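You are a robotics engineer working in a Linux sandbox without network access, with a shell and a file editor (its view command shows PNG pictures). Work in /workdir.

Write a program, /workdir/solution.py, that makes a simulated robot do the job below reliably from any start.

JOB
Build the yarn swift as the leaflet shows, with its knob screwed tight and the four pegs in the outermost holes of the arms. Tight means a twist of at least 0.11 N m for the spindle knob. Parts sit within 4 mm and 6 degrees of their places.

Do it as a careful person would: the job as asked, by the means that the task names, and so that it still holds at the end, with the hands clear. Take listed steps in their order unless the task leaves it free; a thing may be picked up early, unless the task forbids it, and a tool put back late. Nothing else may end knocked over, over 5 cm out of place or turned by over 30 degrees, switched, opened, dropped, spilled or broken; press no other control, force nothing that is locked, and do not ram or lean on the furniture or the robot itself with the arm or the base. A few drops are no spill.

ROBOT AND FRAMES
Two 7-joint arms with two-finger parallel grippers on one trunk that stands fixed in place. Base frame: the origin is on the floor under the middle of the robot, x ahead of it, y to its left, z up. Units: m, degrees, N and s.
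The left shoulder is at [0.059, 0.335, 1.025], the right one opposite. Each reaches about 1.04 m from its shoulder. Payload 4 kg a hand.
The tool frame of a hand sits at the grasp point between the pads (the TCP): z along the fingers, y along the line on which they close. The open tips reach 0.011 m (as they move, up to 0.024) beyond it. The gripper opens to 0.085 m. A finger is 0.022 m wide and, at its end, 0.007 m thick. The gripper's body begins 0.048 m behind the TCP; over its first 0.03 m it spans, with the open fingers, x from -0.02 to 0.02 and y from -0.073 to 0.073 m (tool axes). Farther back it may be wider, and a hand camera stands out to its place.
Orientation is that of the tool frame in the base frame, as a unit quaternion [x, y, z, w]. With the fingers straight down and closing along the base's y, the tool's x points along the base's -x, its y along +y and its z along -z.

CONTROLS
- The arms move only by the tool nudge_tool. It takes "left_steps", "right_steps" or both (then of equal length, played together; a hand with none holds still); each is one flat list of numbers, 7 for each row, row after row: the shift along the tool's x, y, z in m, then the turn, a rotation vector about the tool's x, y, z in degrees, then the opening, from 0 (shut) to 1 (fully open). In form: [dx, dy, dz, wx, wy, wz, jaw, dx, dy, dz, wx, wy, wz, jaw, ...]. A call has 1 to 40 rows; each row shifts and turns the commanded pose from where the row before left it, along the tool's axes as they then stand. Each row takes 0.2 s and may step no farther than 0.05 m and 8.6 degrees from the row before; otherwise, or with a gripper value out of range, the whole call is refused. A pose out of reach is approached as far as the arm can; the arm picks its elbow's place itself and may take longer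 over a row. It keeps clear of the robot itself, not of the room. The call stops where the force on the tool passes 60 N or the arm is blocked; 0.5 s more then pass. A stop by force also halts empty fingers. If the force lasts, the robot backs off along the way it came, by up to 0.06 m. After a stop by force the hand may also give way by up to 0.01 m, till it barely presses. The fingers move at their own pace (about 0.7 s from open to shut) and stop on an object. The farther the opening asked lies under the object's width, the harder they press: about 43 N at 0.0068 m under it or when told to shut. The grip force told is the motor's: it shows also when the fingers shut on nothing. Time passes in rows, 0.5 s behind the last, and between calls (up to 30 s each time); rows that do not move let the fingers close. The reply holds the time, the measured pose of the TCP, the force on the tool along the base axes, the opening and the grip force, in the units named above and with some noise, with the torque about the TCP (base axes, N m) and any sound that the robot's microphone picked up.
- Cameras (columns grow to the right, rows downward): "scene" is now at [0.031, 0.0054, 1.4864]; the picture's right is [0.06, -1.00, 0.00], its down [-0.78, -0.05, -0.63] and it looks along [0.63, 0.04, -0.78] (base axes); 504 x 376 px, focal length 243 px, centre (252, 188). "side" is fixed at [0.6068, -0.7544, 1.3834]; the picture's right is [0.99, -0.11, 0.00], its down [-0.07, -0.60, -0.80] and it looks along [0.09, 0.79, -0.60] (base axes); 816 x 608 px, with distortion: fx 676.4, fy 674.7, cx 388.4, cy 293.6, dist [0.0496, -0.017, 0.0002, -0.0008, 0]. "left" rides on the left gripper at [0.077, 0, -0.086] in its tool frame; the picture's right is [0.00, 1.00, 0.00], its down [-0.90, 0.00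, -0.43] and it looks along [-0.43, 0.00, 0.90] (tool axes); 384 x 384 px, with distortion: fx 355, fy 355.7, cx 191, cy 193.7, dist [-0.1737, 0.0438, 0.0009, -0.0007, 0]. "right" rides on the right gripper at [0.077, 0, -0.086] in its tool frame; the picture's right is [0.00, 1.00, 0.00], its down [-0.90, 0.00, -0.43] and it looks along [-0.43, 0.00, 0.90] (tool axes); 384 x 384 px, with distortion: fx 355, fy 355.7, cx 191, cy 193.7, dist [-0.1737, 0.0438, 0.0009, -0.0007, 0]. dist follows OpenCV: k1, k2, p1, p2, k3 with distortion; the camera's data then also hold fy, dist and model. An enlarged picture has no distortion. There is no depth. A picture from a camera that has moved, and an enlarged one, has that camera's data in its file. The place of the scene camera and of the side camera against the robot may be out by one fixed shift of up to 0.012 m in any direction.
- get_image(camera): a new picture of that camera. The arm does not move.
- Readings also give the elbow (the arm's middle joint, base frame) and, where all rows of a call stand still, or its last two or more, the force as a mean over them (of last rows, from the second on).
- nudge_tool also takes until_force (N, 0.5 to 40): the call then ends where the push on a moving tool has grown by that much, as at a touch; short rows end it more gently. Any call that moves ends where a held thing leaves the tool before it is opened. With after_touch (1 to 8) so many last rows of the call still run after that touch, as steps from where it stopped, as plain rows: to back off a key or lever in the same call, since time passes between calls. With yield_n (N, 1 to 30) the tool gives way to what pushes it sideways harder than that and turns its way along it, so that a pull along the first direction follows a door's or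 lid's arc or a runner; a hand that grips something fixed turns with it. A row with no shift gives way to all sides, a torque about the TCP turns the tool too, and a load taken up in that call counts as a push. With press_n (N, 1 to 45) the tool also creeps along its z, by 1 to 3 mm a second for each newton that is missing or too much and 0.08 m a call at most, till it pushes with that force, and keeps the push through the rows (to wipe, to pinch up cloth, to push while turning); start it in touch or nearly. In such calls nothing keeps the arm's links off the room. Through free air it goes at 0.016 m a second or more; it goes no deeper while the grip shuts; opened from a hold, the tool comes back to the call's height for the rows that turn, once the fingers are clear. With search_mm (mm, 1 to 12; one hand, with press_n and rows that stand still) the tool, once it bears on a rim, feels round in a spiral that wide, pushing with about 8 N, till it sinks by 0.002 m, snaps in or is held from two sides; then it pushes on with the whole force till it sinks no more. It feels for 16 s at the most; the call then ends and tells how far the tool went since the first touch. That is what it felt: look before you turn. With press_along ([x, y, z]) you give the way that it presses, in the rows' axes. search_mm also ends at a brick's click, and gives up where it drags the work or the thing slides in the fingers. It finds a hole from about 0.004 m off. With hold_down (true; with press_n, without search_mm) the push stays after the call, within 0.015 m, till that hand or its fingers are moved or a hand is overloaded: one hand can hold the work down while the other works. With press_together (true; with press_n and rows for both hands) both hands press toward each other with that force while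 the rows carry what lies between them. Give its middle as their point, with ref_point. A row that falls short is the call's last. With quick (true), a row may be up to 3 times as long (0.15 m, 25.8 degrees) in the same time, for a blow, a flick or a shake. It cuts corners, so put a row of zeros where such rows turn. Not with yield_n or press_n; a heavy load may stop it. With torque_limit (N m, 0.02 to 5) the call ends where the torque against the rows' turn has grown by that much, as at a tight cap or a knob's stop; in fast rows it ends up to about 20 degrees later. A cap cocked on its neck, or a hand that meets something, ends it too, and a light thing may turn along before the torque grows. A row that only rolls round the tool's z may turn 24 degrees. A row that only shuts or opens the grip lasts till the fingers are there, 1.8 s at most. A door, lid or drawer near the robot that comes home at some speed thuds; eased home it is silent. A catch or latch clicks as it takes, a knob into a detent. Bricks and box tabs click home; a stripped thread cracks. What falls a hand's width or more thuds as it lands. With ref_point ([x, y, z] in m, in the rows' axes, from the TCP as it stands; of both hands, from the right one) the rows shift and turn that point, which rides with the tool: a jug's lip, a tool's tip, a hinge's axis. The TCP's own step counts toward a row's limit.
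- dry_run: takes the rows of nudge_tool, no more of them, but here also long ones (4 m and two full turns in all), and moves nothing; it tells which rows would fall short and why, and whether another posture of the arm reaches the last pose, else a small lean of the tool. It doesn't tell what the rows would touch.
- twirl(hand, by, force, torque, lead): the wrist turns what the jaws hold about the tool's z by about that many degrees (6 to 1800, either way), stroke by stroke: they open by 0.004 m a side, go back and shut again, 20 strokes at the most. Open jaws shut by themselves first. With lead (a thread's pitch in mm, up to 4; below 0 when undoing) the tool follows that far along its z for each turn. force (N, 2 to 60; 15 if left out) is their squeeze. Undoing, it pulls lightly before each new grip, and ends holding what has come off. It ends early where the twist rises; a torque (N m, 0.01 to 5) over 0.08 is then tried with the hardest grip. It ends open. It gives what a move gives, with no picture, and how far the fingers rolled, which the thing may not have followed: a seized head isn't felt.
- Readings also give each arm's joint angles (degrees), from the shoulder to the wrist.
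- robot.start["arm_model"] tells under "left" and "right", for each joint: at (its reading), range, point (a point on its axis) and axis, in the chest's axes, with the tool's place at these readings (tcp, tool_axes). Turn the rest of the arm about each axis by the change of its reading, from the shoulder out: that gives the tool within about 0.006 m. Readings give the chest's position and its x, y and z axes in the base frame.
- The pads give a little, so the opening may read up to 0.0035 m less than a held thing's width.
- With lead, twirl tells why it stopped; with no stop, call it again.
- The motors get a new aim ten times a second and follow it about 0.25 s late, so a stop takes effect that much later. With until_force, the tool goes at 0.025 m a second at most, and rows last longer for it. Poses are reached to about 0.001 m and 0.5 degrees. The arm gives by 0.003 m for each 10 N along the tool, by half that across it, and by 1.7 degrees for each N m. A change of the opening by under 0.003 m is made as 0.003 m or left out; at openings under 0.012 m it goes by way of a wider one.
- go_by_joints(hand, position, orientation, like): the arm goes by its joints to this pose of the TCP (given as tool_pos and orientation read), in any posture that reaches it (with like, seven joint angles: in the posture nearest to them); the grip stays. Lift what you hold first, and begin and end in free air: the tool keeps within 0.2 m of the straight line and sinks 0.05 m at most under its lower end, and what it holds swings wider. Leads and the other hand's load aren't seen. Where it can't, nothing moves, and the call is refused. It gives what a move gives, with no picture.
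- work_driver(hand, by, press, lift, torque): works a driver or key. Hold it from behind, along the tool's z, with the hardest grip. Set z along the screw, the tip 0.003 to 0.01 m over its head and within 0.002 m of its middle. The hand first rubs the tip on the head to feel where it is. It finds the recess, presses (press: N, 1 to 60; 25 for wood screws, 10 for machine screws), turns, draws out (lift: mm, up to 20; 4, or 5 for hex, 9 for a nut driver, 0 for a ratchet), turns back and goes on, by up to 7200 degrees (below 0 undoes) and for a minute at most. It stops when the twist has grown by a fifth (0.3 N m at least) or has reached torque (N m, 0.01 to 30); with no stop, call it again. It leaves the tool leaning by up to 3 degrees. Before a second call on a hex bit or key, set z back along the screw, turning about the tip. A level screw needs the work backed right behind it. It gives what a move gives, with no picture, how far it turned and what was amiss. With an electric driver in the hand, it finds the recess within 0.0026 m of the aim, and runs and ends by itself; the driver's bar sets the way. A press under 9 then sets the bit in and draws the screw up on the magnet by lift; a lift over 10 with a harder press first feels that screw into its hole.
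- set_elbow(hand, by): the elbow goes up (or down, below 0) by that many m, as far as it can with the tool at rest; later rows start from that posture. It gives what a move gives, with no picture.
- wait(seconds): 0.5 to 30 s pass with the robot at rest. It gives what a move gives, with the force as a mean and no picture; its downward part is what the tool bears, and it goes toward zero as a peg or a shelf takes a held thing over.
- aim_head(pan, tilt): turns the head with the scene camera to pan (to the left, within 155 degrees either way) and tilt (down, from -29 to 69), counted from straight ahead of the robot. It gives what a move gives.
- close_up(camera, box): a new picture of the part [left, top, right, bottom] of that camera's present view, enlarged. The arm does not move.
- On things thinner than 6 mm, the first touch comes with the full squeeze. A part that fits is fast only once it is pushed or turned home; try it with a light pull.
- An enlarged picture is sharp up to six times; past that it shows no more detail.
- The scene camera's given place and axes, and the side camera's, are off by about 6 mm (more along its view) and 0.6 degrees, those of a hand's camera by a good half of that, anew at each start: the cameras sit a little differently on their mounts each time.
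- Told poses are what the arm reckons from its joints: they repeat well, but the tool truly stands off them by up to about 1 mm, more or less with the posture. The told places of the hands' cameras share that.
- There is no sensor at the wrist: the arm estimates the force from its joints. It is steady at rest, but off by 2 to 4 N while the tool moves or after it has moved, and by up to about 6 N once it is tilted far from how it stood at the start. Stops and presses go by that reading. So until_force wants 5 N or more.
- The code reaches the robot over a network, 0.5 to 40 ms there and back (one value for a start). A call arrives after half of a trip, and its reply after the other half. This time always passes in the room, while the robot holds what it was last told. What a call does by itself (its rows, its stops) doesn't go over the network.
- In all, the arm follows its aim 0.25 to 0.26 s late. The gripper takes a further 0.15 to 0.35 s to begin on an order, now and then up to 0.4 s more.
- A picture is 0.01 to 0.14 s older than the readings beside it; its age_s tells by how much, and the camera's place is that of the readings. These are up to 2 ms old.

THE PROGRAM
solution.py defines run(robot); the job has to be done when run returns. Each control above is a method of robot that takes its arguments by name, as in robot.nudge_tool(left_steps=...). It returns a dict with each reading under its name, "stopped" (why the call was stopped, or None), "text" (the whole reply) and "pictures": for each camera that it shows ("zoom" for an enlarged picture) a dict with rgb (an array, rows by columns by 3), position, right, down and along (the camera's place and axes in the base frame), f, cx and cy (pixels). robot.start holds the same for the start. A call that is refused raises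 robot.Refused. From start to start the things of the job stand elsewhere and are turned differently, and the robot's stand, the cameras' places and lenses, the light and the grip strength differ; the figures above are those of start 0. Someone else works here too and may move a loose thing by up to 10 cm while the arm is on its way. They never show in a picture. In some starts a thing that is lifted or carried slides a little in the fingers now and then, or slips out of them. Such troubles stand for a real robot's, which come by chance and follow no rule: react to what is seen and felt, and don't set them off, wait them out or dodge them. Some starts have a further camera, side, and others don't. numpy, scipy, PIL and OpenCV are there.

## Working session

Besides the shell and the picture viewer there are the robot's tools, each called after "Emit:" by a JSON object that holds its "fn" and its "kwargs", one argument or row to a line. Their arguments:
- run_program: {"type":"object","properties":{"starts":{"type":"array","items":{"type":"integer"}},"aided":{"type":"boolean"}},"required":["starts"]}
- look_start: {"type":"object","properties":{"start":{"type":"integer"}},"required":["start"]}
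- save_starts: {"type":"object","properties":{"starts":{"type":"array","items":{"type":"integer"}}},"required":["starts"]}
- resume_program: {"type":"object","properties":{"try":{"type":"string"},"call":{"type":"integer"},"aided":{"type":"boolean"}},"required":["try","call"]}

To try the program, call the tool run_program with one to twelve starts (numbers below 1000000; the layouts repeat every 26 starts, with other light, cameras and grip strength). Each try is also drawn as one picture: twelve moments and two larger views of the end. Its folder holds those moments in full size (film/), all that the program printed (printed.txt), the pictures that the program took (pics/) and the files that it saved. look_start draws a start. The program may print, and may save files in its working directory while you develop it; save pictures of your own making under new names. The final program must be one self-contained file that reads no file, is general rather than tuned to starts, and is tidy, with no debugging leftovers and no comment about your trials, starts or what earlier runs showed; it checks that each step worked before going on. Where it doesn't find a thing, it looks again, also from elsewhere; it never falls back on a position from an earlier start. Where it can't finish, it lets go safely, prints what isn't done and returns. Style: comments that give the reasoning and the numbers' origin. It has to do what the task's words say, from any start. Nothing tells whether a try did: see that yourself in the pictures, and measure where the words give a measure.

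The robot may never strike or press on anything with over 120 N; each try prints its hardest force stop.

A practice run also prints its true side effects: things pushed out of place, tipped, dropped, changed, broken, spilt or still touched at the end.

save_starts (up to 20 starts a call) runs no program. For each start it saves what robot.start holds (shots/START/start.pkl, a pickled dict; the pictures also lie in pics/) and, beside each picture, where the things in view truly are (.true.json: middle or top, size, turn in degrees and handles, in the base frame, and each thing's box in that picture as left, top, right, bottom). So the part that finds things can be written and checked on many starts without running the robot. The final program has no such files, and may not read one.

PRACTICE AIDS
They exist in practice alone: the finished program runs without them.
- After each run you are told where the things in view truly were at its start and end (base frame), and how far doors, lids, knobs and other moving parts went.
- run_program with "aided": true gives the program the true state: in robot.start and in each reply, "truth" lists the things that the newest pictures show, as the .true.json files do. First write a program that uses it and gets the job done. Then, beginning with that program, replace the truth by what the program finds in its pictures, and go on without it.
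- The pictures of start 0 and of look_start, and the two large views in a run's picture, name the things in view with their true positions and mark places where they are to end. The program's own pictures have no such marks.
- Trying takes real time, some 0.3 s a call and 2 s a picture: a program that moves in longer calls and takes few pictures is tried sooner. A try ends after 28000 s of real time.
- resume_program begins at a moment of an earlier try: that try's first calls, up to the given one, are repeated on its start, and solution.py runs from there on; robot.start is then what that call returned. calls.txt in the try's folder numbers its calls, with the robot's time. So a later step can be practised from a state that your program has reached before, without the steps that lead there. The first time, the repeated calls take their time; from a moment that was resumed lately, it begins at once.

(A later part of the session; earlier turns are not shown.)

```bash
cd /workdir; ls runs/053_start70/pics | head -40; sed -n 1,50p runs/053_start70/calls.txt | awk '{printf "%s:%s ", $1, $4}'; cat dev/sheet.py; python3 dev/sheet.py 053_start70 1 50
```

```text
000_left.json
000_left.png
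000_right.json
000_right.png
000_scene.json
000_scene.png
000_side.json
000_side.png
007_zoom.json
007_zoom.png
009_zoom.json
009_zoom.png
014_zoom.json
014_zoom.png
016_zoom.json
016_zoom.png
023_zoom.json
023_zoom.png
024_zoom.json
024_zoom.png
025_zoom.json
025_zoom.png
027_zoom.json
027_zoom.png
030_zoom.json
030_zoom.png
031_zoom.json
031_zoom.png
033_zoom.json
033_zoom.png
043_zoom.json
043_zoom.png
044_zoom.json
044_zoom.png
050_zoom.json
050_zoom.png
056_zoom.json
056_zoom.png
057_zoom.json
057_zoom.png
1:go_by_joints 2:go_by_joints 3:nudge_tool 4:nudge_tool 5:close_up 6:nudge_tool 7:close_up 8:nudge_tool 9:nudge_tool 10:nudge_tool 11:close_up 12:nudge_tool 13:close_up 14:nudge_tool 15:nudge_tool 16:go_by_joints 17:nudge_tool 18:nudge_tool 19:close_up 20:close_up 21:close_up 22:close_up 23:nudge_tool 24:nudge_tool 25:close_up 26:close_up 27:close_up 28:nudge_tool 29:go_by_joints 30:nudge_tool 31:nudge_tool 32:go_by_joints 33:nudge_tool 34:nudge_tool 35:close_up 36:close_up 37:nudge_tool 38:go_by_joints 39:nudge_tool 40:nudge_tool 41:close_up 42:nudge_tool 43:go_by_joints 44:nudge_tool 45:nudge_tool 46:close_up 47:close_up 48:nudge_tool 49:go_by_joints 50:nudge_tool import sys,glob,cv2,numpy as np,os
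run,a,b=sys.argv[1],int(sys.argv[2]),int(sys.argv[3]); size=int(sys.argv[4]) if len(sys.argv)>4 else 200
calls={int(l.split()[0]):l.split()[1] for l in open(f'/workdir/runs/{run}/calls.txt') if l.split()[0].isdigit()}
fs=sorted((int(os.path.basename(f).split('_')[0]),f) for f in glob.glob(f'/workdir/runs/{run}/pics/*_zoom.png'))
ims=[]
for n,f in fs:
    if a<=n<=b:
        im=cv2.resize(cv2.imread(f),(size,size),interpolation=cv2.INTER_AREA); cv2.putText(im,f'{n} {calls.get(n,"")}',(3,14),0,.45,(0,0,255),1); ims.append(im)
c=1600//size
while len(ims)%c: ims.append(ims[0]*0)
cv2.imwrite('/workdir/pics/m.png',np.vstack([np.hstack(ims[i:i+c]) for i in range(0,len(ims),c)])); print(len(ims))
16
```

```bash
cd /workdir; ls; ls runs | tail -20; wc -l src/*.py; cat runs/053_start70/printed.txt | head -50
```

```text
dev
pics
runs
shots
solution.py
src
start0
tab.py
045_start56
046_start51
047_start51
048_start51
049_start51
050_start51
051_start51
052_start51
053_start64
053_start65
053_start66
053_start67
053_start68
053_start69
053_start70
053_start71
053_start72
053_start73
053_start74
053_start75
   359 src/a_parts.py
   316 src/b_vision.py
   219 src/c_hand.py
   196 src/d_table.py
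   519 src/e_handler.py
   378 src/f_builder.py
  1987 total
spindle foot: there is no room on the table
spindle foot: there is no room on the table
spindle foot: there is no room on the table
spindle foot: there is no room on the table
spindle foot: there is no room on the table
spindle foot: there is no room on the table
spindle foot: there is no room on the table
spindle foot: there is no room on the table
spindle foot: there is no room on the table
spindle foot: there is no room on the table
spindle foot: there is no room on the table
spindle foot: there is no room on the table
spindle foot: there is no room on the table
spindle foot: there is no room on the table
spindle foot: there is no room on the table
spindle foot: there is no room on the table
spindle foot: there is no room on the table
spindle foot: there is no room on the table
spindle foot: there is no room on the table
spindle foot: there is no room on the table
Gave up at: spindle foot. Not built in: 1 x spindle foot, 1 x cross foot, 2 x arm, 1 x spacer, 2 x washer, 1 x knob, 4 x peg.
```

View /workdir/pics/m.png

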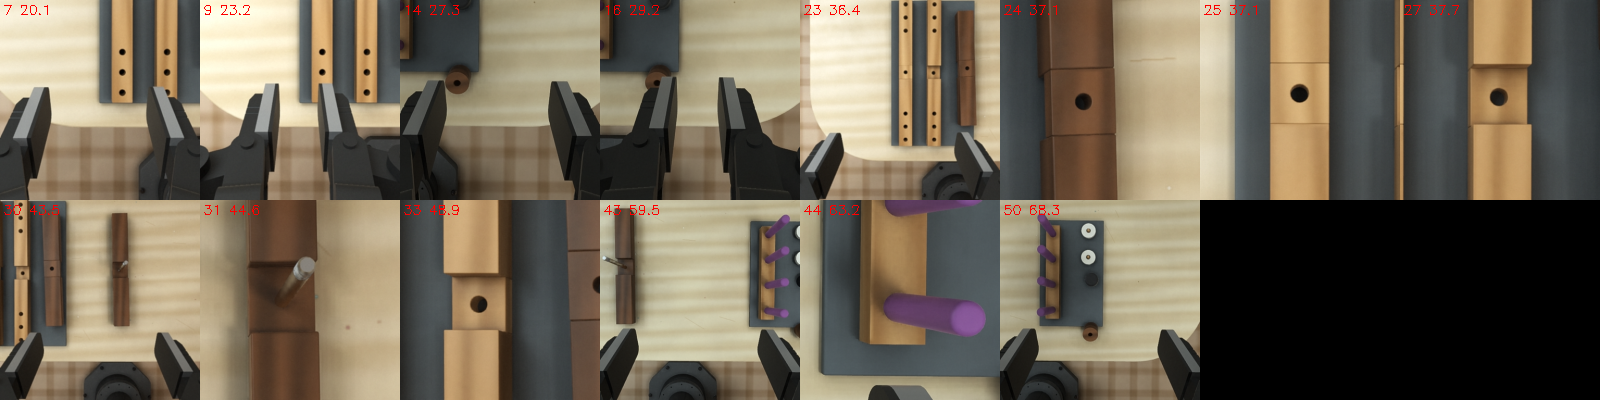

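```bash
cd /workdir; cat src/d_table.py
```

```text
# ------------------------------------------------------------------------------------ table

MIDDLE = np.array([0.635, -0.03, TABLE])    # both hands reach this, the right one with upright fingers
LOWER_ARM, TOP = 4, 7    # where the lower arm and the knob come in the list of built parts
SWEEP = ARM.half[0] + 0.02    # the radius that the turning arms need
MAP, MAP_PITCH, MAP_SHAPE = Pose([0.4, -0.7, TABLE]), 0.005, (120, 280)


def cells(points):
    """The rows and columns of the map of the table in which points lie."""
    steps = np.rint(MAP.inner(points)[:, :2] / MAP_PITCH).astype(int)
    column, row = steps.clip(0, np.subtract(MAP_SHAPE, 1)).T
    return row, column


def distances(points):
    """How far each cell of the map is from the nearest of the points."""
    empty = np.ones(MAP_SHAPE[::-1], np.uint8)
    empty[cells(points)] = 0
    return MAP_PITCH * cv2.distanceTransform(empty, cv2.DIST_L2, 5)


class Table:
    """What is known of the table: loose parts, built ones, other things in the way, and where it is bare."""

    def __init__(self):
        self.loose, self.built, self.fixtures, self.felt = [], [], [], []
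        self.bare = np.zeros(MAP_SHAPE[::-1], np.float32)    # the pictures' votes for and against
        self.bare[:, :cells([NEAREST * X])[1][0]] = -1e6

    def obstacles(self, but=()):
        """Points on all that is known. The hands come from above, so the air under a thing counts too."""
        parts = self.loose + self.built + self.fixtures + self.felt
        points = np.vstack([np.empty((0, 3))] + [part.points for part in parts if part not in but])
        points = np.vstack([points - drop * Z for drop in (0, 0.025, 0.05, 0.075)])
        return points[points[:, 2] > TABLE]

    @property
    def arms(self):
        return [part for part in self.built if part.kind is ARM]

    @property
    def pegs(self):
        return [part for part in self.built if part.kind is PEG]

    @property
    def feet(self):
        return self.built[:2]

    @property
    def skew(self):
        """How far the arms are turned from where the leaflet shows them, halfway between the feet."""
        return wrap(self.arms[0].yaw - self.built[0].yaw - 45, 180)

    def wanted(self, kind):
        return KIT[kind] - sum(part.kind is kind for part in self.built)

    def take_stock(self, view, enlarge, sought):
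        """Brings the list of loose parts up to date, with a closer look at the kind that is sought.

        Of each kind it keeps as many as are still to be built in, the most trusted ones; a part that is
        no longer where it was loses trust.
        """
        def piece_of(part, others):
            return any(view.overlaps(part, other) for other in others
                       if other.kind.colour == part.kind.colour)

        def look_into(part):
            return settle([enlarge(part.points)], part) if part.kind is sought else refit([view], part)

        def note(part):
            if part.trust > 0.55 and view.coloured(part) > 0.4 and not piece_of(part, self.built + fresh):
                fresh.append(part.levelled())

        # The table's grain passes for light wood in places; parts of that colour are known anyway.
        votes = view.mask('table') + view.mask('light wood') / 2 - view.mask('floor') - 2 * view.mask('board')
        self.bare += view.from_above(votes, MAP, MAP_PITCH, MAP_SHAPE)
        fresh = []
        for choices in (((FOOT, 0), (CROSS, 180)), ((ARM, 0), (ARM, 180))):
            if self.wanted(choices[1][0]):
                for bar in find_bars(view, choices, enlarge):
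                    note(bar)
        for kind in filter(self.wanted, (SPACER, WASHER, KNOB, PEG)):
            for part in (part for part in self.loose if part.kind is kind):    # it is likely where it was
                if view.shows(part) and refit([view], part, 0.001).trust > 0.7:
                    note(look_into(part))
                elif kind is PEG and part.tilt < 6 and norm((part.pose.p - view.camera.p)[:2]) > 0.1:
                    note(part)    # seen aslant, it would pass for a lying one
            known = self.built + fresh
            new = [look_into(guess) for guess in spot_rounds(view, kind, known) if not piece_of(guess, known)]
            for part in sorted(new, key=lambda part: -part.trust):
                note(part)
        if sought is SPACER and not any(part.kind is SPACER for part in fresh):
            fresh += self.perched_spacer(view)
        old = [Part(part.kind, part.pose, part.trust * (0.4 if view.shows(part) else 1))
               for part in self.loose if not piece_of(part, fresh)]
        ranked = sorted(fresh + old, key=lambda part: -part.trust)
        self.loose = [part for kind in KIT
                      for part in [p for p in ranked if p.kind is kind][:self.wanted(kind)]]

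    def perched_spacer(self, view):
        """The spacer, if it stands on a foot. It has their colour, so only its edges tell; the feet's own
        edges bear out up to 0.7 of them."""
        guesses = [Part(SPACER, Pose(foot.pose.outer(x * X) + (FOOT.half[2] + SPACER.half[2]) * Z))
                   for foot in self.feet for x in np.arange(-0.12, 0.125, 0.01)]
        fits = [refit([view], guess, 0.004) for guess in guesses if view.shows(guess)]
        return [part.levelled() for part in fits if part.trust > 0.85]

    def note_rack(self):
        """The rack is known by the row of pegs that stands in it."""
        pegs = np.array(sorted(part.pose.p.tolist() for part in self.loose if part.kind is PEG))
        if len(pegs) > 1:
            middle = [*pegs.mean(0)[:2], TABLE + BOARD + RACK.half[2]]
            self.fixtures.append(Part(RACK, Pose(middle, turn(bearing(pegs[-1] - pegs[0]) * Z))))

    def ground(self):
        """The map as 1 for bare table, -1 for a board or the floor, and 0 for unseen. A board goes on
        under the bars that lie on it, which leave gaps of up to 50 mm."""
        votes = cv2.medianBlur(self.bare, 5)
        barred = cv2.morphologyEx(np.uint8(votes < -0.25), cv2.MORPH_CLOSE, np.ones((11, 11)))
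        return np.where(barred, -1, votes > 0.25)

    def free_spots(self, footprint, radius, but):
        """The spots in easy reach, from the middle outward, where a footprint lies on bare table and 25 mm
        from everything, and nothing tall stands within the radius, once the parts but are gone."""
        things = self.obstacles(but)
        covered = distances(np.vstack([part.points for part in but])) < 0.02
        room = (self.ground() + covered > 0) & (distances(things) > 0.025)
        spots = MIDDLE + lattice([-0.09, -0.46, 0], [0.12, 0.52, 0], MAP_PITCH)
        spots = spots[distances(things[things[:, 2] > TABLE + 0.05])[cells(spots)] > radius]
        for offset in footprint:
            spots = spots[room[cells(spots + offset)]]
        return spots[np.argsort(norm(spots - MIDDLE))]

    def ways_out(self, part):
        """The short shifts that give a part more room, or bring it in from beyond 0.74 m, where only a
        leaning hand gets. None takes it into another thing. The best ones come first: they take it nearer to
        the middle, keep a turned part clear of a board's edge, and meet a lying peg squarely from its side,
        where a finger does not glance off."""
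        def room(shift):
            return away[cells(part.points + shift)]

        def ease(shift):
            return room(shift).mean() - 0.2 * turned * max((part.pose.p + shift)[0] - 0.74, 0)

        def merit(shift):
            crossing = np.mean(ground[cells(part.points + shift)] != ground[cells(part.points)])
            snags = crossing * turned + abs(unit(shift) @ part.pose.R[:, 2]) * (part.kind is PEG)
            return ease(shift) - 0.03 * snags + 0.1 * shift @ unit(MIDDLE - part.pose.p)

        away, ground = distances(self.obstacles([part])).clip(0, 0.04), self.ground() < 0
        turned = isinstance(part.kind, Round)    # a bar would spin unless it is pushed along or across
        shifts = [length * heading(part.yaw + angle) for length in (0.02, 0.04, 0.06, 0.08)
                  for angle in range(0, 360, 15 if turned else 90)]
        shifts = [shift for shift in shifts if ease(shift) > ease(0) + 0.0005
                  and all(room(share * shift).all() >= room(0).all() for share in (0.25, 0.5, 0.75, 1))
                  and NEAREST + 0.04 - part.pose.p[0] < shift[0] < LEAFLET - part.points[:, 0].max()]
        return sorted(shifts, key=merit, reverse=True)

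    def better_site(self, first=None):
        """The shift that takes the swift's feet up to 60 mm clear of the loose parts round them, above all
        of the given one, and otherwise keeps the swift in the middle."""
        def merit(shift):
            way = np.linspace(0.25, 1, 4)[:, None, None] * shift
            gaps = [away[cells((part.points - way).reshape(-1, 3))].mean() * (3 if part is first else 1)
                    for part in near]
            return sum(gaps) - 0.5 * norm(hub + shift - MIDDLE)

        hub = self.built[0].pose.p * (X + Y) + TABLE * Z
        near = [part for part in self.loose if norm(part.pose.p - hub) < SWEEP or part is first]
        soles = np.vstack([foot.points for foot in self.feet])
        away = distances(soles).clip(0, 0.06)
        away[away == 0] = -0.5    # a foot would push the part along
        # A foot may stand out over the table's near edge, as long as the hub keeps 80 mm from it.
        footprint = 1.1 * (soles[soles[:, 0] > hub[0] - 0.06][::7] - hub)
        shifts = self.free_spots(footprint, SWEEP, self.built + near) - hub
        shifts = shifts[(norm(shifts) < 0.11) & (hub[0] + shifts[:, 0] > NEAREST + 0.09)]
        return max([0 * Z, *shifts], key=merit)

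    def move_swift(self, shift, angle=0.0, first=0):
        """Shifts the built parts, and turns them about the spindle from the given one upward. What is stuck
        or lies on top of them goes along."""
        hub = self.built[0].pose.p
        riders = [part for part in self.loose if norm((part.pose.p - hub)[:2]) < SWEEP
                  and part.points[:, 2].min() > TABLE + 0.06]
        for part in self.built[first:] + riders:
            part.pose = part.pose.turned(turn(angle * Z), hub)
        for part in self.built + riders:
            part.pose = part.pose.shifted(shift)

    def spin_arms(self, expected, found):
        """Takes note that the arms have spun, from where a point on them was expected and found."""
        hub = self.built[0].pose.p
        self.move_swift(0 * Z, wrap(bearing(found - hub) - bearing(expected - hub), 360), LOWER_ARM)
```

```bash
cd /workdir; cat dev/dbg.py; cat dev/u6.py; cat dev/build.sh; cat src/f_builder.py
```

```text
# ---- development only
import pickle as _pk, time as _time, traceback as _tb, os as _os
np.set_printoptions(precision=2,suppress=True,linewidth=170)
REPLAY=None; UPTO=0; STOP_AT_TROUBLE=False
class Logger:
    def __init__(s,robot,old=None,upto=0):
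        s.robot=robot; s.Refused=getattr(robot,'Refused',ValueError); s.old=old; s.upto=upto
        s.start=old[0][2] if old else robot.start; s.log=[('start',{},s.start)]; s.truth=[]; s.clock=0; s.last=s.start
    def __getattr__(s,name):
        def call(**kw):
            n=len(s.log)
            if s.old and n<=s.upto:
                if n>=len(s.old): raise SystemExit('log ended')
                if s.old[n][0]!=name:
                    if name=='dry_run': return {'text':'every row is in reach'}
                    while s.old[n][0]=='dry_run': s.log.append(s.old[n]); n+=1
                    if s.old[n][0]!=name: raise SystemExit(f'replay differs at {n}: {name} for {s.old[n][0]}')
                packed=s.old[n][2]; r=dict(packed)
                if r.get('pictures'): r['pictures']={k:dict(v,rgb=cv2.imdecode(v['rgb'],1)) for k,v in r['pictures'].items()}
            else:
                r=getattr(s.robot,name)(**kw); packed=dict(r)
                if r.get('pictures'): packed['pictures']={k:dict(v,rgb=cv2.imencode('.png',v['rgb'])[1]) for k,v in r['pictures'].items()}
            s.log.append((name,kw,packed)); s.clock=r.get('clock',s.clock)
            if 'left_force' in r: s.last=r
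            if r.get('pictures') and 'truth' in r: t=r['truth']; s.truth=t['things'] if isinstance(t,dict) else t
            if r.get('stopped'): say('   stop:',r['stopped'][:70])
            if name=='dry_run' and 'every row' not in r['text']: say('   dry:',r['text'][:110])
            for k in r:
                if 'sound' in k or 'heard' in k: say('   SOUND',r[k]); _print(f'[{len(s.log)-1}] sound',r[k])
            return r
        return call
LG=None; DETAIL=[]
def say(*a):
    t=' '.join(str(x) for x in a); DETAIL.append(f'[{len(LG.log)-1} {LG.clock:.0f}s] {t}')
    if ECHO: _print(DETAIL[-1])
ECHO=False; _print=print
def print(*a):
    say('##',*a)
    if not ECHO: _print(f'[{len(LG.log)-1}]',*a)
_NAMES={FOOT:'spindle foot',CROSS:'cross foot',ARM:'swift arm',SPACER:'spindle spacer',WASHER:'nylon washer',KNOB:'spindle knob',PEG:'yarn peg',Tip:'spindle foot'}
def versus(part,pose=None):
    pose=pose or part.pose; k=part.kind; ts=[t for t in LG.truth if t['name']==_NAMES[k]]; o=f"{getattr(k,'name','tip')} {np.round(pose.p*1000,1)} tilt {Part(k,pose).tilt:.1f} q {part.trust:.2f}"
    if isinstance(k,Bar): o+=f' yaw {Part(k,pose).yaw:.1f}'
    if ts:
        off=Z*{FOOT:-.037,PEG:.00725,Tip:.049}.get(k,0); t=min(ts,key=lambda t:norm(t['centre']+off-pose.p))
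        o+=f" | err {np.round((pose.p-t['centre']-off)*1000,1)} tilt {t['tilt']}"+(f" yaw {t['yaw']}" if isinstance(k,Bar) else '')
    return o
def after(cls,name,fn):
    f=getattr(cls,name)
    def g(*a,**k):
        r=f(*a,**k); fn(r,*a,**k); return r
    setattr(cls,name,g)
after(Hand,'check_hold',lambda r,h,*e,**k:say('  hold',versus(h.held,h.pose*h.held.pose),'in hand',h.held.pose.p*1000))
after(Hand,'feel',lambda r,h,g,**k:say('  feel',r,(h.pose.p-g.p.round(3))*1000,'F',LG.last[h.name+'_force']))
after(Hand,'calibrate',lambda r,h:say('  mount',r,(h.mount.p-CAMERA.p)*1000))
after(Hand,'twirl',lambda r,h,**k:say('  twirl',LG.last.get('fingers rolled'),h.pose.p*1000,h.opening))
after(Builder,'inspect',lambda r,*a:say('  inspect',versus(r)))
after(Builder,'sight_target',lambda r,*a:say('  target',versus(r[0])))
after(Builder,'plan',lambda r,b,p,*a:(r or p.trust<1 and not a[1]) and say('  plan',versus(p),r and (r[0].name,round(float(bearing(np.cross(Z,r[1].R[:,1])))),round(float(np.degrees(np.arcsin(r[1].R[2,0])))),round(r[3],3),'->',round(float(bearing(np.cross(Z,r[2].R[:,1])))),round(float(np.degrees(np.arcsin(r[2].R[2,0])))))))
after(Builder,'put_down',lambda r,*a,**k:say('  put down',versus(r)))
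after(Builder,'confirm',lambda r,b,k,s:say('== confirm',k.name,r))
after(Hand,'search',lambda r,h:say('  search',LG.last.get('the '+h.name+' tool went since the first touch')))
after(Builder,'follow_swift',lambda r,b:say('  swift',*[versus(p) for p in b.table.built if p.kind in(FOOT,ARM) and not p.flipped]))
after(Table,'take_stock',lambda r,b,*s:say('  stock',' '.join(f"{p.kind.name[:3]}{'v'*int(p.flipped)}{p.pose.p[0]*1000:.0f},{p.pose.p[1]*1000:.0f}"+(f"/{p.tilt:.0f}" if p.tilt>1 else '')+(f"({p.trust:.2f})" if p.trust<.75 else '') for p in b.loose)))
_run=run
def run(robot):
    global LG
    LG=Logger(robot,_pk.load(open(REPLAY,'rb')) if REPLAY else None,UPTO)
    try: _run(LG)
    except Exception: _print(_tb.format_exc()[-400:])
    finally:
        if robot is not None:
            _pk.dump(LG.log,open('log.pkl','wb')); open('detail.txt','w').write('\n'.join(DETAIL)+'\n')
        _print('calls',len(LG.log),'clock',LG.clock,'cpu %.0f'%_time.process_time())
# snapshots of the state at each step, for resuming
_KINDS={k.name:k for k in (*KIT,RACK,UNSEEN)}; STATES=[]; RESUME=None
def _freeze(b):
    f=lambda ps:[(p.kind.name,p.pose.p,p.pose.R,p.trust) for p in ps]
    return dict(lists={n:f(getattr(b.table,n)) for n in('loose','built','fixtures')},bare=b.table.bare.copy(),hands=[(h.mount.p,h.mount.R,h.white,h.jaw) for h in b.hands])
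_persist=Builder.persist; _count=[0]
def persist(b,name,step):
    k=_count[0]; _count[0]+=1
    if RESUME:
        run_,first=RESUME[:2]
        if k==0:
            st=_pk.load(open(f'/workdir/runs/{run_}/states.pkl','rb'))[RESUME[-1]][2]; b._st=st
            for h,(p,R,w,j) in zip(b.hands,st['hands']): h.mount,h.white,h.jaw=Pose(p,R),w,j
            for n,ps in st['lists'].items(): setattr(b.table,n,[Part(_KINDS[k_],Pose(p,R),t) for k_,p,R,t in ps])
            b.table.bare=st['bare']
        if k<first: return None
    c=len(LG.log)-1
    while LG.log[c][0] in('close_up','dry_run'): c-=1
    STATES.append((name,c,_freeze(b))); say('>>>> step',k,name,'resume at',c)
    if LG.robot is not None: _pk.dump(STATES,open('states.pkl','wb'))
    return _persist(b,name,step)
Builder.persist=persist
_Linit=Logger.__init__
def _init(s,robot,old=None,upto=0):
    _Linit(s,robot,old,upto)
    if RESUME and not old:
        st=dict(_pk.load(open(f'/workdir/runs/{RESUME[0]}/log.pkl','rb'))[0][2]); st.update({k:v for k,v in robot.start.items() if k!='pictures'})
        s.start=s.last=st; s.log=[('start',{},st)]
Logger.__init__=_init
after(Builder,'turn_arms',lambda r,b,a:say('  turned arms',round(a,1)))
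_fp=fit_part
def fit_part(views,part,shift,tilt,*a,**k):
    r=_fp(views,part,shift,tilt,*a,**k)
    if part.kind is ARM and np.ndim(tilt) and list(tilt)==[0.05,2,0.7]: say('  rocked %.1f mm q %.2f'%(155*(r.pose.R[2,0]-part.pose.R[2,0]),r.trust))
    return r

def _lined(r,b,h,seat,mouth):
    k=h.held.kind
    if k is PEG:
        h.look(mouth); ts=[t for t in LG.truth if t['name']=='yarn peg']; ar=[t for t in LG.truth if t['name']=='swift arm']
        if ts and ar:
            t=min(ts,key=lambda t:norm(t['centre']-(h.pose*h.held.pose).p))
            holes=[np.array(a['centre'])+.155*heading(a['yaw']+q) for a in ar for q in(0,90,180,270)]
            ho=min(holes,key=lambda q:norm(q-mouth)); say('  lined: true peg - hole',(t['centre']-ho-.054*Z)*1000,'tilt',t['tilt'],'| mouth err',(mouth-ho-.009*Z)*1000)
after(Builder,'line_up',_lined)
after(Builder,'slide_swift',lambda r,b,a:say('  slid swift',a*1000))
_lg=Hand.let_go
def let_go(h,w):
    if h.held and h.held.kind is PEG:
        h.look(h.pose.p); ts=[t for t in LG.truth if t['name']=='yarn peg']
        if ts: t=min(ts,key=lambda t:norm(t['centre']-h.pose.p)); say('  release at',t['centre'],t['tilt'])
    return _lg(h,w)
Hand.let_go=let_go
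after(Builder,"push",lambda r,b,p:say("  push",r,versus(p)))
from u1 import *
import time
class Fake:
    Refused=ValueError
    def __init__(s,st): s.start=st
    def dry_run(s,**k): return {'text':'every row is in reach'}
KINDS={k.name:k for k in (*KIT,RACK,UNSEEN)}
def state(run,i):
    log=load(run); b=Builder(Fake(log[0][2])); st=pickle.load(open(f'/workdir/runs/{run}/states.pkl','rb'))[i][2]
    for n,ps in st['lists'].items(): setattr(b.table,n,[Part(KINDS[k],Pose(p,R),t) for k,p,R,t in ps])
    b.table.bare=st['bare']; return b
def desc(t): return (t[1].name,round(float(bearing(np.cross(Z,t[2].R[:,1])))),round(float(np.degrees(np.arcsin(t[2].R[2,0])))),round(t[3],3))
if __name__=='__main__':
    b=state('027_start18',3); T=b.table
    print([(p.kind.name,p.pose.p*1000,p.tilt) for p in T.loose],T.skew)
    for p in T.loose:
        t=time.process_time(); print(T.better_site(p)*1000,time.process_time()-t)
    p=T.loose[0]; sh=T.better_site(p); T.move_swift(0*Z,-T.skew,LOWER_ARM)
    passing=[T.obstacles(but=T.built)-s*sh for s in(.5,1)]
    for f in T.feet: print([desc(t) for t in takings(f,SLIDING_GRIPS,b.hands,np.vstack([T.obstacles([f]),*passing]))])
    T.move_swift(sh)
    for a in range(0,90,15):
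        print(a,[len(takings(p,GRIPS[PEG]+MOVING_GRIPS[PEG],b.hands,T.obstacles([p]))) for p in T.loose],T.better_site(p)*1000); T.move_swift(0*Z,15,LOWER_ARM)
#!/bin/bash
cd /workdir; cat src/[a-z]_*.py > dev/sol.py
if [ -n "$1" ]; then cat dev/sol.py "$@" > solution.py; else cp dev/sol.py solution.py; fi


# --------------------------------------------------------------------------------- building

# What goes on the spindle, as the leaflet shows it: the kind, whether its notch looks down, its turn
# against the spindle foot, and the height of its middle over the foot's middle. The knob's is that
# at which its thread begins to take.
STACK = [(CROSS, True, 90, 0.0), (SPACER, False, 0, 0.027), (WASHER, False, 0, 0.045),
         (ARM, False, 45, 0.057), (ARM, True, 135, 0.057), (WASHER, False, 0, 0.069),
         (KNOB, False, 0, 0.092)]
KNOB_HOME = 0.084    # the knob's height once it bears on the washer
TWIST = 0.16    # N m: well over the 0.11 asked for, and well under the 0.3 that turns the feet on the table
OUTERMOST = 0.155    # from an arm's middle to its last hole
# Where to aim, round the measured place, till a part goes in. Its chamfers guide it from 1.2 mm off.
AIMS = sorted(lattice([-0.003, -0.003, 0], [0.003, 0.003, 0], 0.0015), key=norm)[:13]


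class Builder(Handler):
    """Puts the parts together."""

    def sight_target(self, hand, seat, target, point):
        """Holds the part level over its seat, and measures the target (the spindle's tip, or an arm by
        the hole at the given point) from two sides. Returns the target and the views of the hold."""
        kind = hand.held.kind
        tool = approach(hand, Pose([*seat.p[:2], point[2] + kind.half[2] + kind.tenon + 0.018], seat.R))
        side = unit(tool.R[:, 1] * (X + Y))
        # A bar hides the target unless it is held aside, a turned part unless it is drawn back.
        back, aside = (0, 0.036) if isinstance(kind, Bar) else (0.035, 0.022)
        views, holds = [], []
        for way in (1, -1):
            self.travel(hand, tool.shifted(way * aside * side - back * unit(tool.R[:, 2] * (X + Y))))
            views.append(hand.look(point, 0.012 if target.kind is Tip else 0.035))
            holds.append(hand.check_hold(*holds))
        found = fit_part(views, target, [0.003, 0.003, 0.001], [0.05, 0.5, 1], target.pose.R, point)
        if found.trust < 0.55:    # a brush of the fingers spins the arms by a few degrees
            found = fit_part(views, target, [0.004, 0.008, 0.001], [0.05, 0.5, 3], target.pose.R, point)
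        if found.trust < 0.55:
            raise Trouble('the swift is no longer where it was')
        return found, holds

    def line_up(self, hand, seat, mouth):
        """Holds the part level, its nose 4 mm over the point mouth. Returns the hand's pose with the nose
        at that point. Under a notch, the hole starts halfway up."""
        held = hand.held
        nose = 0 * Z if seat.R[2, 2] < 0 else -(held.kind.half[2] + held.kind.tenon) * Z
        if isinstance(held.kind, Bar):
            axes = approach(hand, seat).R
        else:
            axes = between((hand.pose * held.pose).R[:, 2], Z) @ hand.pose.R
        over = (0.004 + held.kind.half[2] * (seat.R[2, 2] < 0)) * Z
        hand.move(Pose(mouth + over - axes @ held.pose.outer(nose), axes))
        aim = Pose(mouth - hand.pose.R @ held.pose.outer(nose), hand.aim.R)    # as the hand has truly turned
        hand.move(aim.shifted(over))
        return aim

    def thread(self, hand, seat, tip):
        """Lowers the held part over the spindle's tip by 7 mm."""
        for offset in AIMS:
            aim = self.line_up(hand, seat, tip + offset)
            level = (aim * hand.held.pose).p[2]
            hand.feel(aim.shifted(-0.007 * Z), step=0.002)
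            hand.check_hold(insist=False)
            if (hand.pose * hand.held.pose).p[2] < level - 0.003:
                return
            hand.back_out()
        raise Trouble('it does not go over the spindle')

    def sink(self, hand, height):
        """Lowers the held part till its middle is at the given height, and lets go. Half laps have only
        0.3 mm of play, less than the arm's steps: they catch at the corners and again halfway down."""
        def left():
            return (hand.pose * hand.held.pose).p[2] - height

        hand.feel(Pose([*hand.aim.p[:2], hand.pose.p[2] - left()], hand.aim.R), step=0.003)
        for _ in range(5):
            hand.check_hold(insist=False)    # on its seat, a part hardly stands out from its like
            if left() < 0.0025:
                hand.let_go(hand.held.girth)
                return
            hand.search()
        hand.back_out()
        raise Trouble('it does not go down to its seat')

    def plug(self, hand, arm, mouth):
        """Lowers the held peg into an arm's hole, and lets go.

        Under a peg that misses, the arm rocks by up to 4 degrees with no force to speak of, and throws out
        its other pegs if it then snaps back. So the camera watches the arm while the peg goes down in stages.
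        A peg that falls even the last 5 mm can bounce out, and one that is wedged aslant springs out: it is
        let go only once its shoulder bears and it stands straight.
        """
        def watch(earlier):
            for points in ([mouth, (mouth + arm.pose.p) / 2], None):
                found = fit_part([hand.look(points, 0.025)], earlier, [0.0007, 0.0007, 0.0003],
                                 [0.05, 2, 0.7], earlier.pose.R)
                if found.trust > 0.5:
                    break
            return found

        def give(depth):
            """How far the hole gives way as the peg goes to a depth, to about 0.4 mm; infinite if unknown."""
            if hand.feel(aim.shifted(-depth * Z), step=0.002) and (now := watch(rest)).trust > 0.5:
                return rest.pose.outer(hole)[2] - now.pose.outer(hole)[2]
            return np.inf

        hole = arm.pose.inner(mouth)
        for offset in AIMS:
            aim = self.line_up(hand, Pose(mouth), mouth + offset)
            if (rest := watch(arm)).trust < 0.5:
                raise Trouble('the arm is not where it was')
            if all(give(depth) < 0.0025 for depth in (0.003, 0.007, 0.011)):
                for beyond in (0.0015, 0.0035, 0.0055):
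                    if (rocked := give(PEG.tenon + beyond)) > 0.001:
                        break
                if 0.001 < rocked < np.inf:
                    hand.move(hand.aim.shifted((rocked - 0.0004) * Z), step=0.001)
                hand.check_hold(insist=False)
                if (peg := Part(PEG, hand.pose * hand.held.pose)).tilt > 2:
                    tenon = peg.pose.outer(-(PEG.half[2] + PEG.tenon / 2) * Z)
                    hand.move(hand.aim.turned(between(peg.pose.R[:, 2], Z), tenon), step=0.001)
                hand.let_go(PEG.width)
                return
            hand.back_out()
            hand.check_hold(insist=False)
        raise Trouble('it does not go into its hole')

    def inspect(self, part):
        """Measures a part of the swift from two sides, with the camera 0.19 m over the swift's top.
        It may have stuck further up or askew. A fit where the part's colour is missing gets no trust."""
        hand = self.hand_for(part.pose.p)
        top = max(other.points[:, 2].max() for other in [part] + self.table.built[:1])
        for lean in (25, 33, 41, 49):    # straight down if the hand reaches that far
            axes = tool_axes(0, lean)
            place = Pose([*part.pose.p[:2], top] - axes @ hand.mount.outer(0.19 * Z), axes)
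            if hand.strain(place.shifted(0.02 * X)) < np.inf:
                break
        views = []
        for way in (1, -1):
            self.travel(hand, place.shifted(way * 0.025 * Y))
            views.append(hand.look(part.points))
        found = refit(views, part)
        whole = hand.look()
        whole.white = hand.white
        if found.trust < 0.6:
            stuck = [refit(views, Part(part.kind, part.pose.shifted(0.012 * Z)), [0.003, 0.003, 0.01])]
            if isinstance(part.kind, Round):
                base = part.pose.outer(-part.kind.half[2] * Z)
                for way in spokes(8):
                    askew = Part(part.kind, part.pose.turned(turn(16 * way), base).shifted(0.005 * Z))
                    stuck.append(fit_part(views + [whole], askew, [0.003, 0.003, 0.004], 5, pivot=base))
            best = max(stuck, key=lambda other: other.trust)
            found = best if best.trust > found.trust + 0.15 else found
        found.trust *= whole.coloured(found) > 0.4
        return found

    def confirm(self, kind, seat):
        """Whether a part of this kind is on the seat. If it is there but not home, it counts as loose.

        A part that is level and at its height has to be on the spindle or in its hole, which fix its
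        place to a millimetre. If it is seen up to 10 mm aside, it is the swift that has slid or spun.
        """
        table, expected = self.table, Part(kind, seat)
        table.fixtures.append(expected)
        try:
            found = self.inspect(expected)
        finally:
            table.fixtures.remove(expected)
        if found.trust < 0.45:
            return False
        table.loose = [other for other in table.loose if norm((other.pose.p - found.pose.p)[:2]) > 0.02]
        off = found.pose.p - seat.p
        if norm(off[:2]) > 0.01 or abs(off[2]) > 0.004 or found.tilt > (12 if kind is WASHER else 6):
            table.loose.append(found.levelled())
            return False
        table.built.append(expected)
        if kind is PEG:
            table.spin_arms(seat.p, found.pose.p)
        else:
            angle = wrap(found.yaw - expected.yaw, 180) if isinstance(kind, Bar) else 0
            table.move_swift(off * (X + Y), angle, LOWER_ARM if kind is ARM else 0)
        return True

    def install(self, kind, seat, put, attempt):
        """Fetches a part, has put(hand) take it to the pose that seat() gives, and checks it there."""
        if attempt and self.confirm(kind, seat()):    # even a part that slipped out may have found its place
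            return
        stuck = [part for part in self.table.loose
                 if part.kind is kind and part.trust > 0.45 and norm(part.pose.p - seat().p) < STUCK]
        part = stuck[0] if stuck else self.locate(kind, seat().R[2, 2] < 0, attempt // 2)
        put(self.fetch(part, seat()))
        if not self.confirm(kind, seat()):
            raise Trouble('it is not on its seat')

    def follow_swift(self):
        """Finds the swift anew from above, in case it has been pushed or its arms have spun."""
        def merit(angle):
            """How well the colours bear out a spin. Of two that look alike, the smaller is the likelier."""
            spun = [Part(part.kind, part.pose.turned(turn(angle * Z), foot.pose.p))
                    for part in table.arms + table.pegs]
            return sum(map(view.coloured, spun)) - abs(angle) / 300

        table = self.table
        if not table.built:
            return
        foot = table.built[0]
        _, view = self.overlook(foot.pose.p)
        bars = patches(view, FOOT.colour, TABLE + np.array([0.25, 1]) * FOOT.height,
                       FOOT.length, FOOT.width, range(0, 180, 2))
        for centre, yaw in sorted(bars, key=lambda bar: norm(bar[0] - foot.pose.p))[:1]:    # the nearest
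            guess = Pose(centre + foot.pose.p[2] * Z, turn((foot.yaw + wrap(yaw - foot.yaw, 90)) * Z))
            if norm(guess.p - foot.pose.p) < 0.11:
                found = refit([view], Part(FOOT, guess), 0.005)
                table.move_swift((found.pose.p - foot.pose.p) * (X + Y), wrap(found.yaw - foot.yaw, 90))
        if arms := table.arms:
            table.move_swift(0 * Z, max(range(-180, 180, 3), key=merit), LOWER_ARM)
            table.move_swift(0 * Z, wrap(refit([view], arms[-1]).yaw - arms[-1].yaw, 90), LOWER_ARM)

    def set_foot(self, attempt):
        """Moves the spindle foot to where the whole swift has room, lying across the robot's front."""
        foot = self.locate(FOOT, False, attempt)
        bar = lattice([-0.135, -0.025, 0], [0.135, 0.025, 0], 0.01)
        spots = self.table.free_spots(np.vstack([bar, bar[:, [1, 0, 2]]]), SWEEP, but=[foot])
        if not len(spots):
            raise Trouble('there is no room on the table')
        seat = Pose(spots[0] + FOOT.half[2] * Z, turn(90 * Z))
        self.put_down(self.fetch(foot, seat), seat)
        if not self.confirm(FOOT, seat):
            raise Trouble('it is not where it was put')

    def stack(self, kind, flipped, angle, height, attempt):
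        """Puts one part on the spindle."""
        foot, last = self.table.built[0], self.table.built[-1]

        def seat():
            # A bar with its notch down has to lie square to the bar before it, however that one lies.
            yaw = last.yaw + 90 if flipped else foot.yaw + angle
            return Pose(foot.pose.p + height * Z, turn(yaw * Z) @ turn(180 * flipped * X))

        def put(hand):
            expected = foot.pose.p + SPINDLE * Z
            tip, views = self.sight_target(hand, seat(), Part(Tip, Pose(expected)), expected)
            self.table.move_swift((tip.pose.p - expected) * (X + Y))
            if flipped:
                self.table.move_swift(0 * Z, wrap(refit(views, last, 0.001).yaw - last.yaw, 180), -1)
            self.thread(hand, seat(), foot.pose.p + SPINDLE * Z)
            # The fingertips stand out 3 mm under a washer, so that slides the last of the way.
            self.sink(hand, seat().p[2] + (0.004 if kind is WASHER else 0.0005))

        self.install(kind, seat, put, attempt)

    def tighten(self, _):
        """Turns the knob down its 1.25 mm thread, a good six turns, until it is tight."""
        foot, knob = self.table.built[0], self.table.built[TOP]
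        knob.pose = Pose(self.inspect(knob).pose.p)
        if not (ready := self.straddle(knob, knob.pose, TWISTING_GRIPS)):
            self.slide_swift(self.table.better_site())
            raise Trouble('it was out of reach')
        hand = ready[0]
        hand.clamp(KNOB.width)
        for _ in range(5):
            hand.twirl(by=900, force=15, torque=TWIST, lead=1.25)
            if hand.stopped:
                break
        tight = 'torque asked for' in (hand.stopped or '')
        hand.let_go(KNOB.width)
        knob.pose = Pose(foot.pose.p + KNOB_HOME * Z)
        found = self.inspect(knob)
        if not tight or found.trust < 0.45 or abs(found.pose.p[2] - knob.pose.p[2]) > 0.003:
            raise Trouble('it is not yet tight')

    def square_arms(self):
        """Turns the arms back to where the leaflet shows them, halfway between the feet."""
        for _ in range(4):
            self.follow_swift()
            if abs(self.table.skew) < 2.5:
                return
            self.turn_arms(-self.table.skew)
        raise Trouble('the arms are not halfway between the feet')

    def way_round(self, arm, end, keep_gaps=False):
        """How far the arms have to turn to bring a hole to the far corner on the side of the pegs' rack.
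        There a peg is carried only a short way, and neither over the swift nor near the table's edge.

        If the gaps between the arms have to stay over a fallen peg, they turn by right angles only. The hole
        must not end up straight ahead then, where the fingers would hide its arm from the camera.
        """
        foot = self.table.built[0]
        side = 1 if any(rack.pose.p[1] > foot.pose.p[1] for rack in self.table.fixtures) else -1
        angle = wrap(foot.yaw, 90) + 45 * side - bearing(peg_seat(arm, end).p - foot.pose.p)
        angle = wrap(angle + 135 * side, 360) - 135 * side    # filled holes go off along the far side
        return 90 * round((angle + 25 * side) / 90) if keep_gaps else angle

    def set_peg(self, arm, end, attempt):
        """Puts a peg into the outermost hole at one end of an arm."""
        def put(hand):
            mouth = peg_seat(arm, end).p - PEG.half[2] * Z
            found, _ = self.sight_target(hand, Pose(mouth), arm, mouth)
            hole = found.pose.outer(arm.pose.inner(mouth))
            self.table.spin_arms(mouth, hole)
            self.plug(hand, found, hole)

        for _ in range(4):
            if abs(angle := self.way_round(arm, end, keep_gaps=attempt > 0)) > 10:
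                self.turn_arms(angle if abs(angle) < 100 else 90 * np.sign(angle))
                self.follow_swift()
        self.install(PEG, lambda: peg_seat(arm, end), put, attempt)

    def check_pegs(self):
        """Looks at every peg that has been put in: a jolt of the arms can throw them out again."""
        for peg in self.table.pegs:
            self.table.built.remove(peg)
            self.confirm(PEG, peg.pose)

    def empty_holes(self, _):
        """Squares the arms, and returns the holes that lack a peg."""
        self.square_arms()
        self.check_pegs()
        return [hole for hole in itertools.product(self.table.arms, (1, -1))
                if all(norm(peg.pose.p - peg_seat(*hole).p) > 0.02 for peg in self.table.pegs)]

    def persist(self, name, step):
        """Tries a step till it works. After trouble, it first looks where that happened, and at the swift.
        Four searches of the whole table, with the arms turned in between, will have found all there is."""
        self.table.felt, searches = [], 0
        for attempt in range(20):
            try:
                if attempt:
                    spots = [hand.pose.p for hand in self.hands if hand.pose.p[2] < TABLE + 0.25]
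                    self.free_hands()
                    self.survey(spots)
                    self.follow_swift()
                    self.check_pegs()
                return step(attempt)
            except Trouble as trouble:
                print(f'{name}: {trouble}')
                if (searches := searches + isinstance(trouble, Lost)) == 4:
                    break
        raise Trouble(name)

    def set_pegs(self):
        for _ in range(4):
            if not (empty := self.persist('last look', self.empty_holes)):
                return
            while empty:
                empty.remove(hole := min(empty, key=lambda hole: abs(self.way_round(*hole))))
                self.persist('peg', functools.partial(self.set_peg, *hole))
        raise Trouble('pegs')

    def build(self):
        self.persist('first look', lambda _: self.get_ready())
        self.persist(FOOT.name, self.set_foot)
        for layer in STACK:
            self.persist(layer[0].name, functools.partial(self.stack, *layer))
        self.persist('tightening', self.tighten)
        self.set_pegs()


def peg_seat(arm, end):
    """Where a peg belongs, with its y axis along the arm."""
    middle = arm.pose.outer(end * OUTERMOST * X) + (ARM.half[2] + PEG.half[2]) * Z
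    return Pose(middle, turn((arm.yaw + 90) * Z))


def run(robot):
    builder = Builder(robot)
    try:
        builder.build()
        print('The swift is built.')
    except Trouble as step:
        missing = [f'{count} x {kind.name}' for kind in KIT if (count := builder.table.wanted(kind))]
        print(f'Gave up at: {step}. Not built in: {", ".join(missing) or "nothing"}.')
    for _ in range(3):
        try:
            builder.free_hands()
            builder.make_way()
            return
        except Trouble as trouble:
            print(f'leaving: {trouble}')
```

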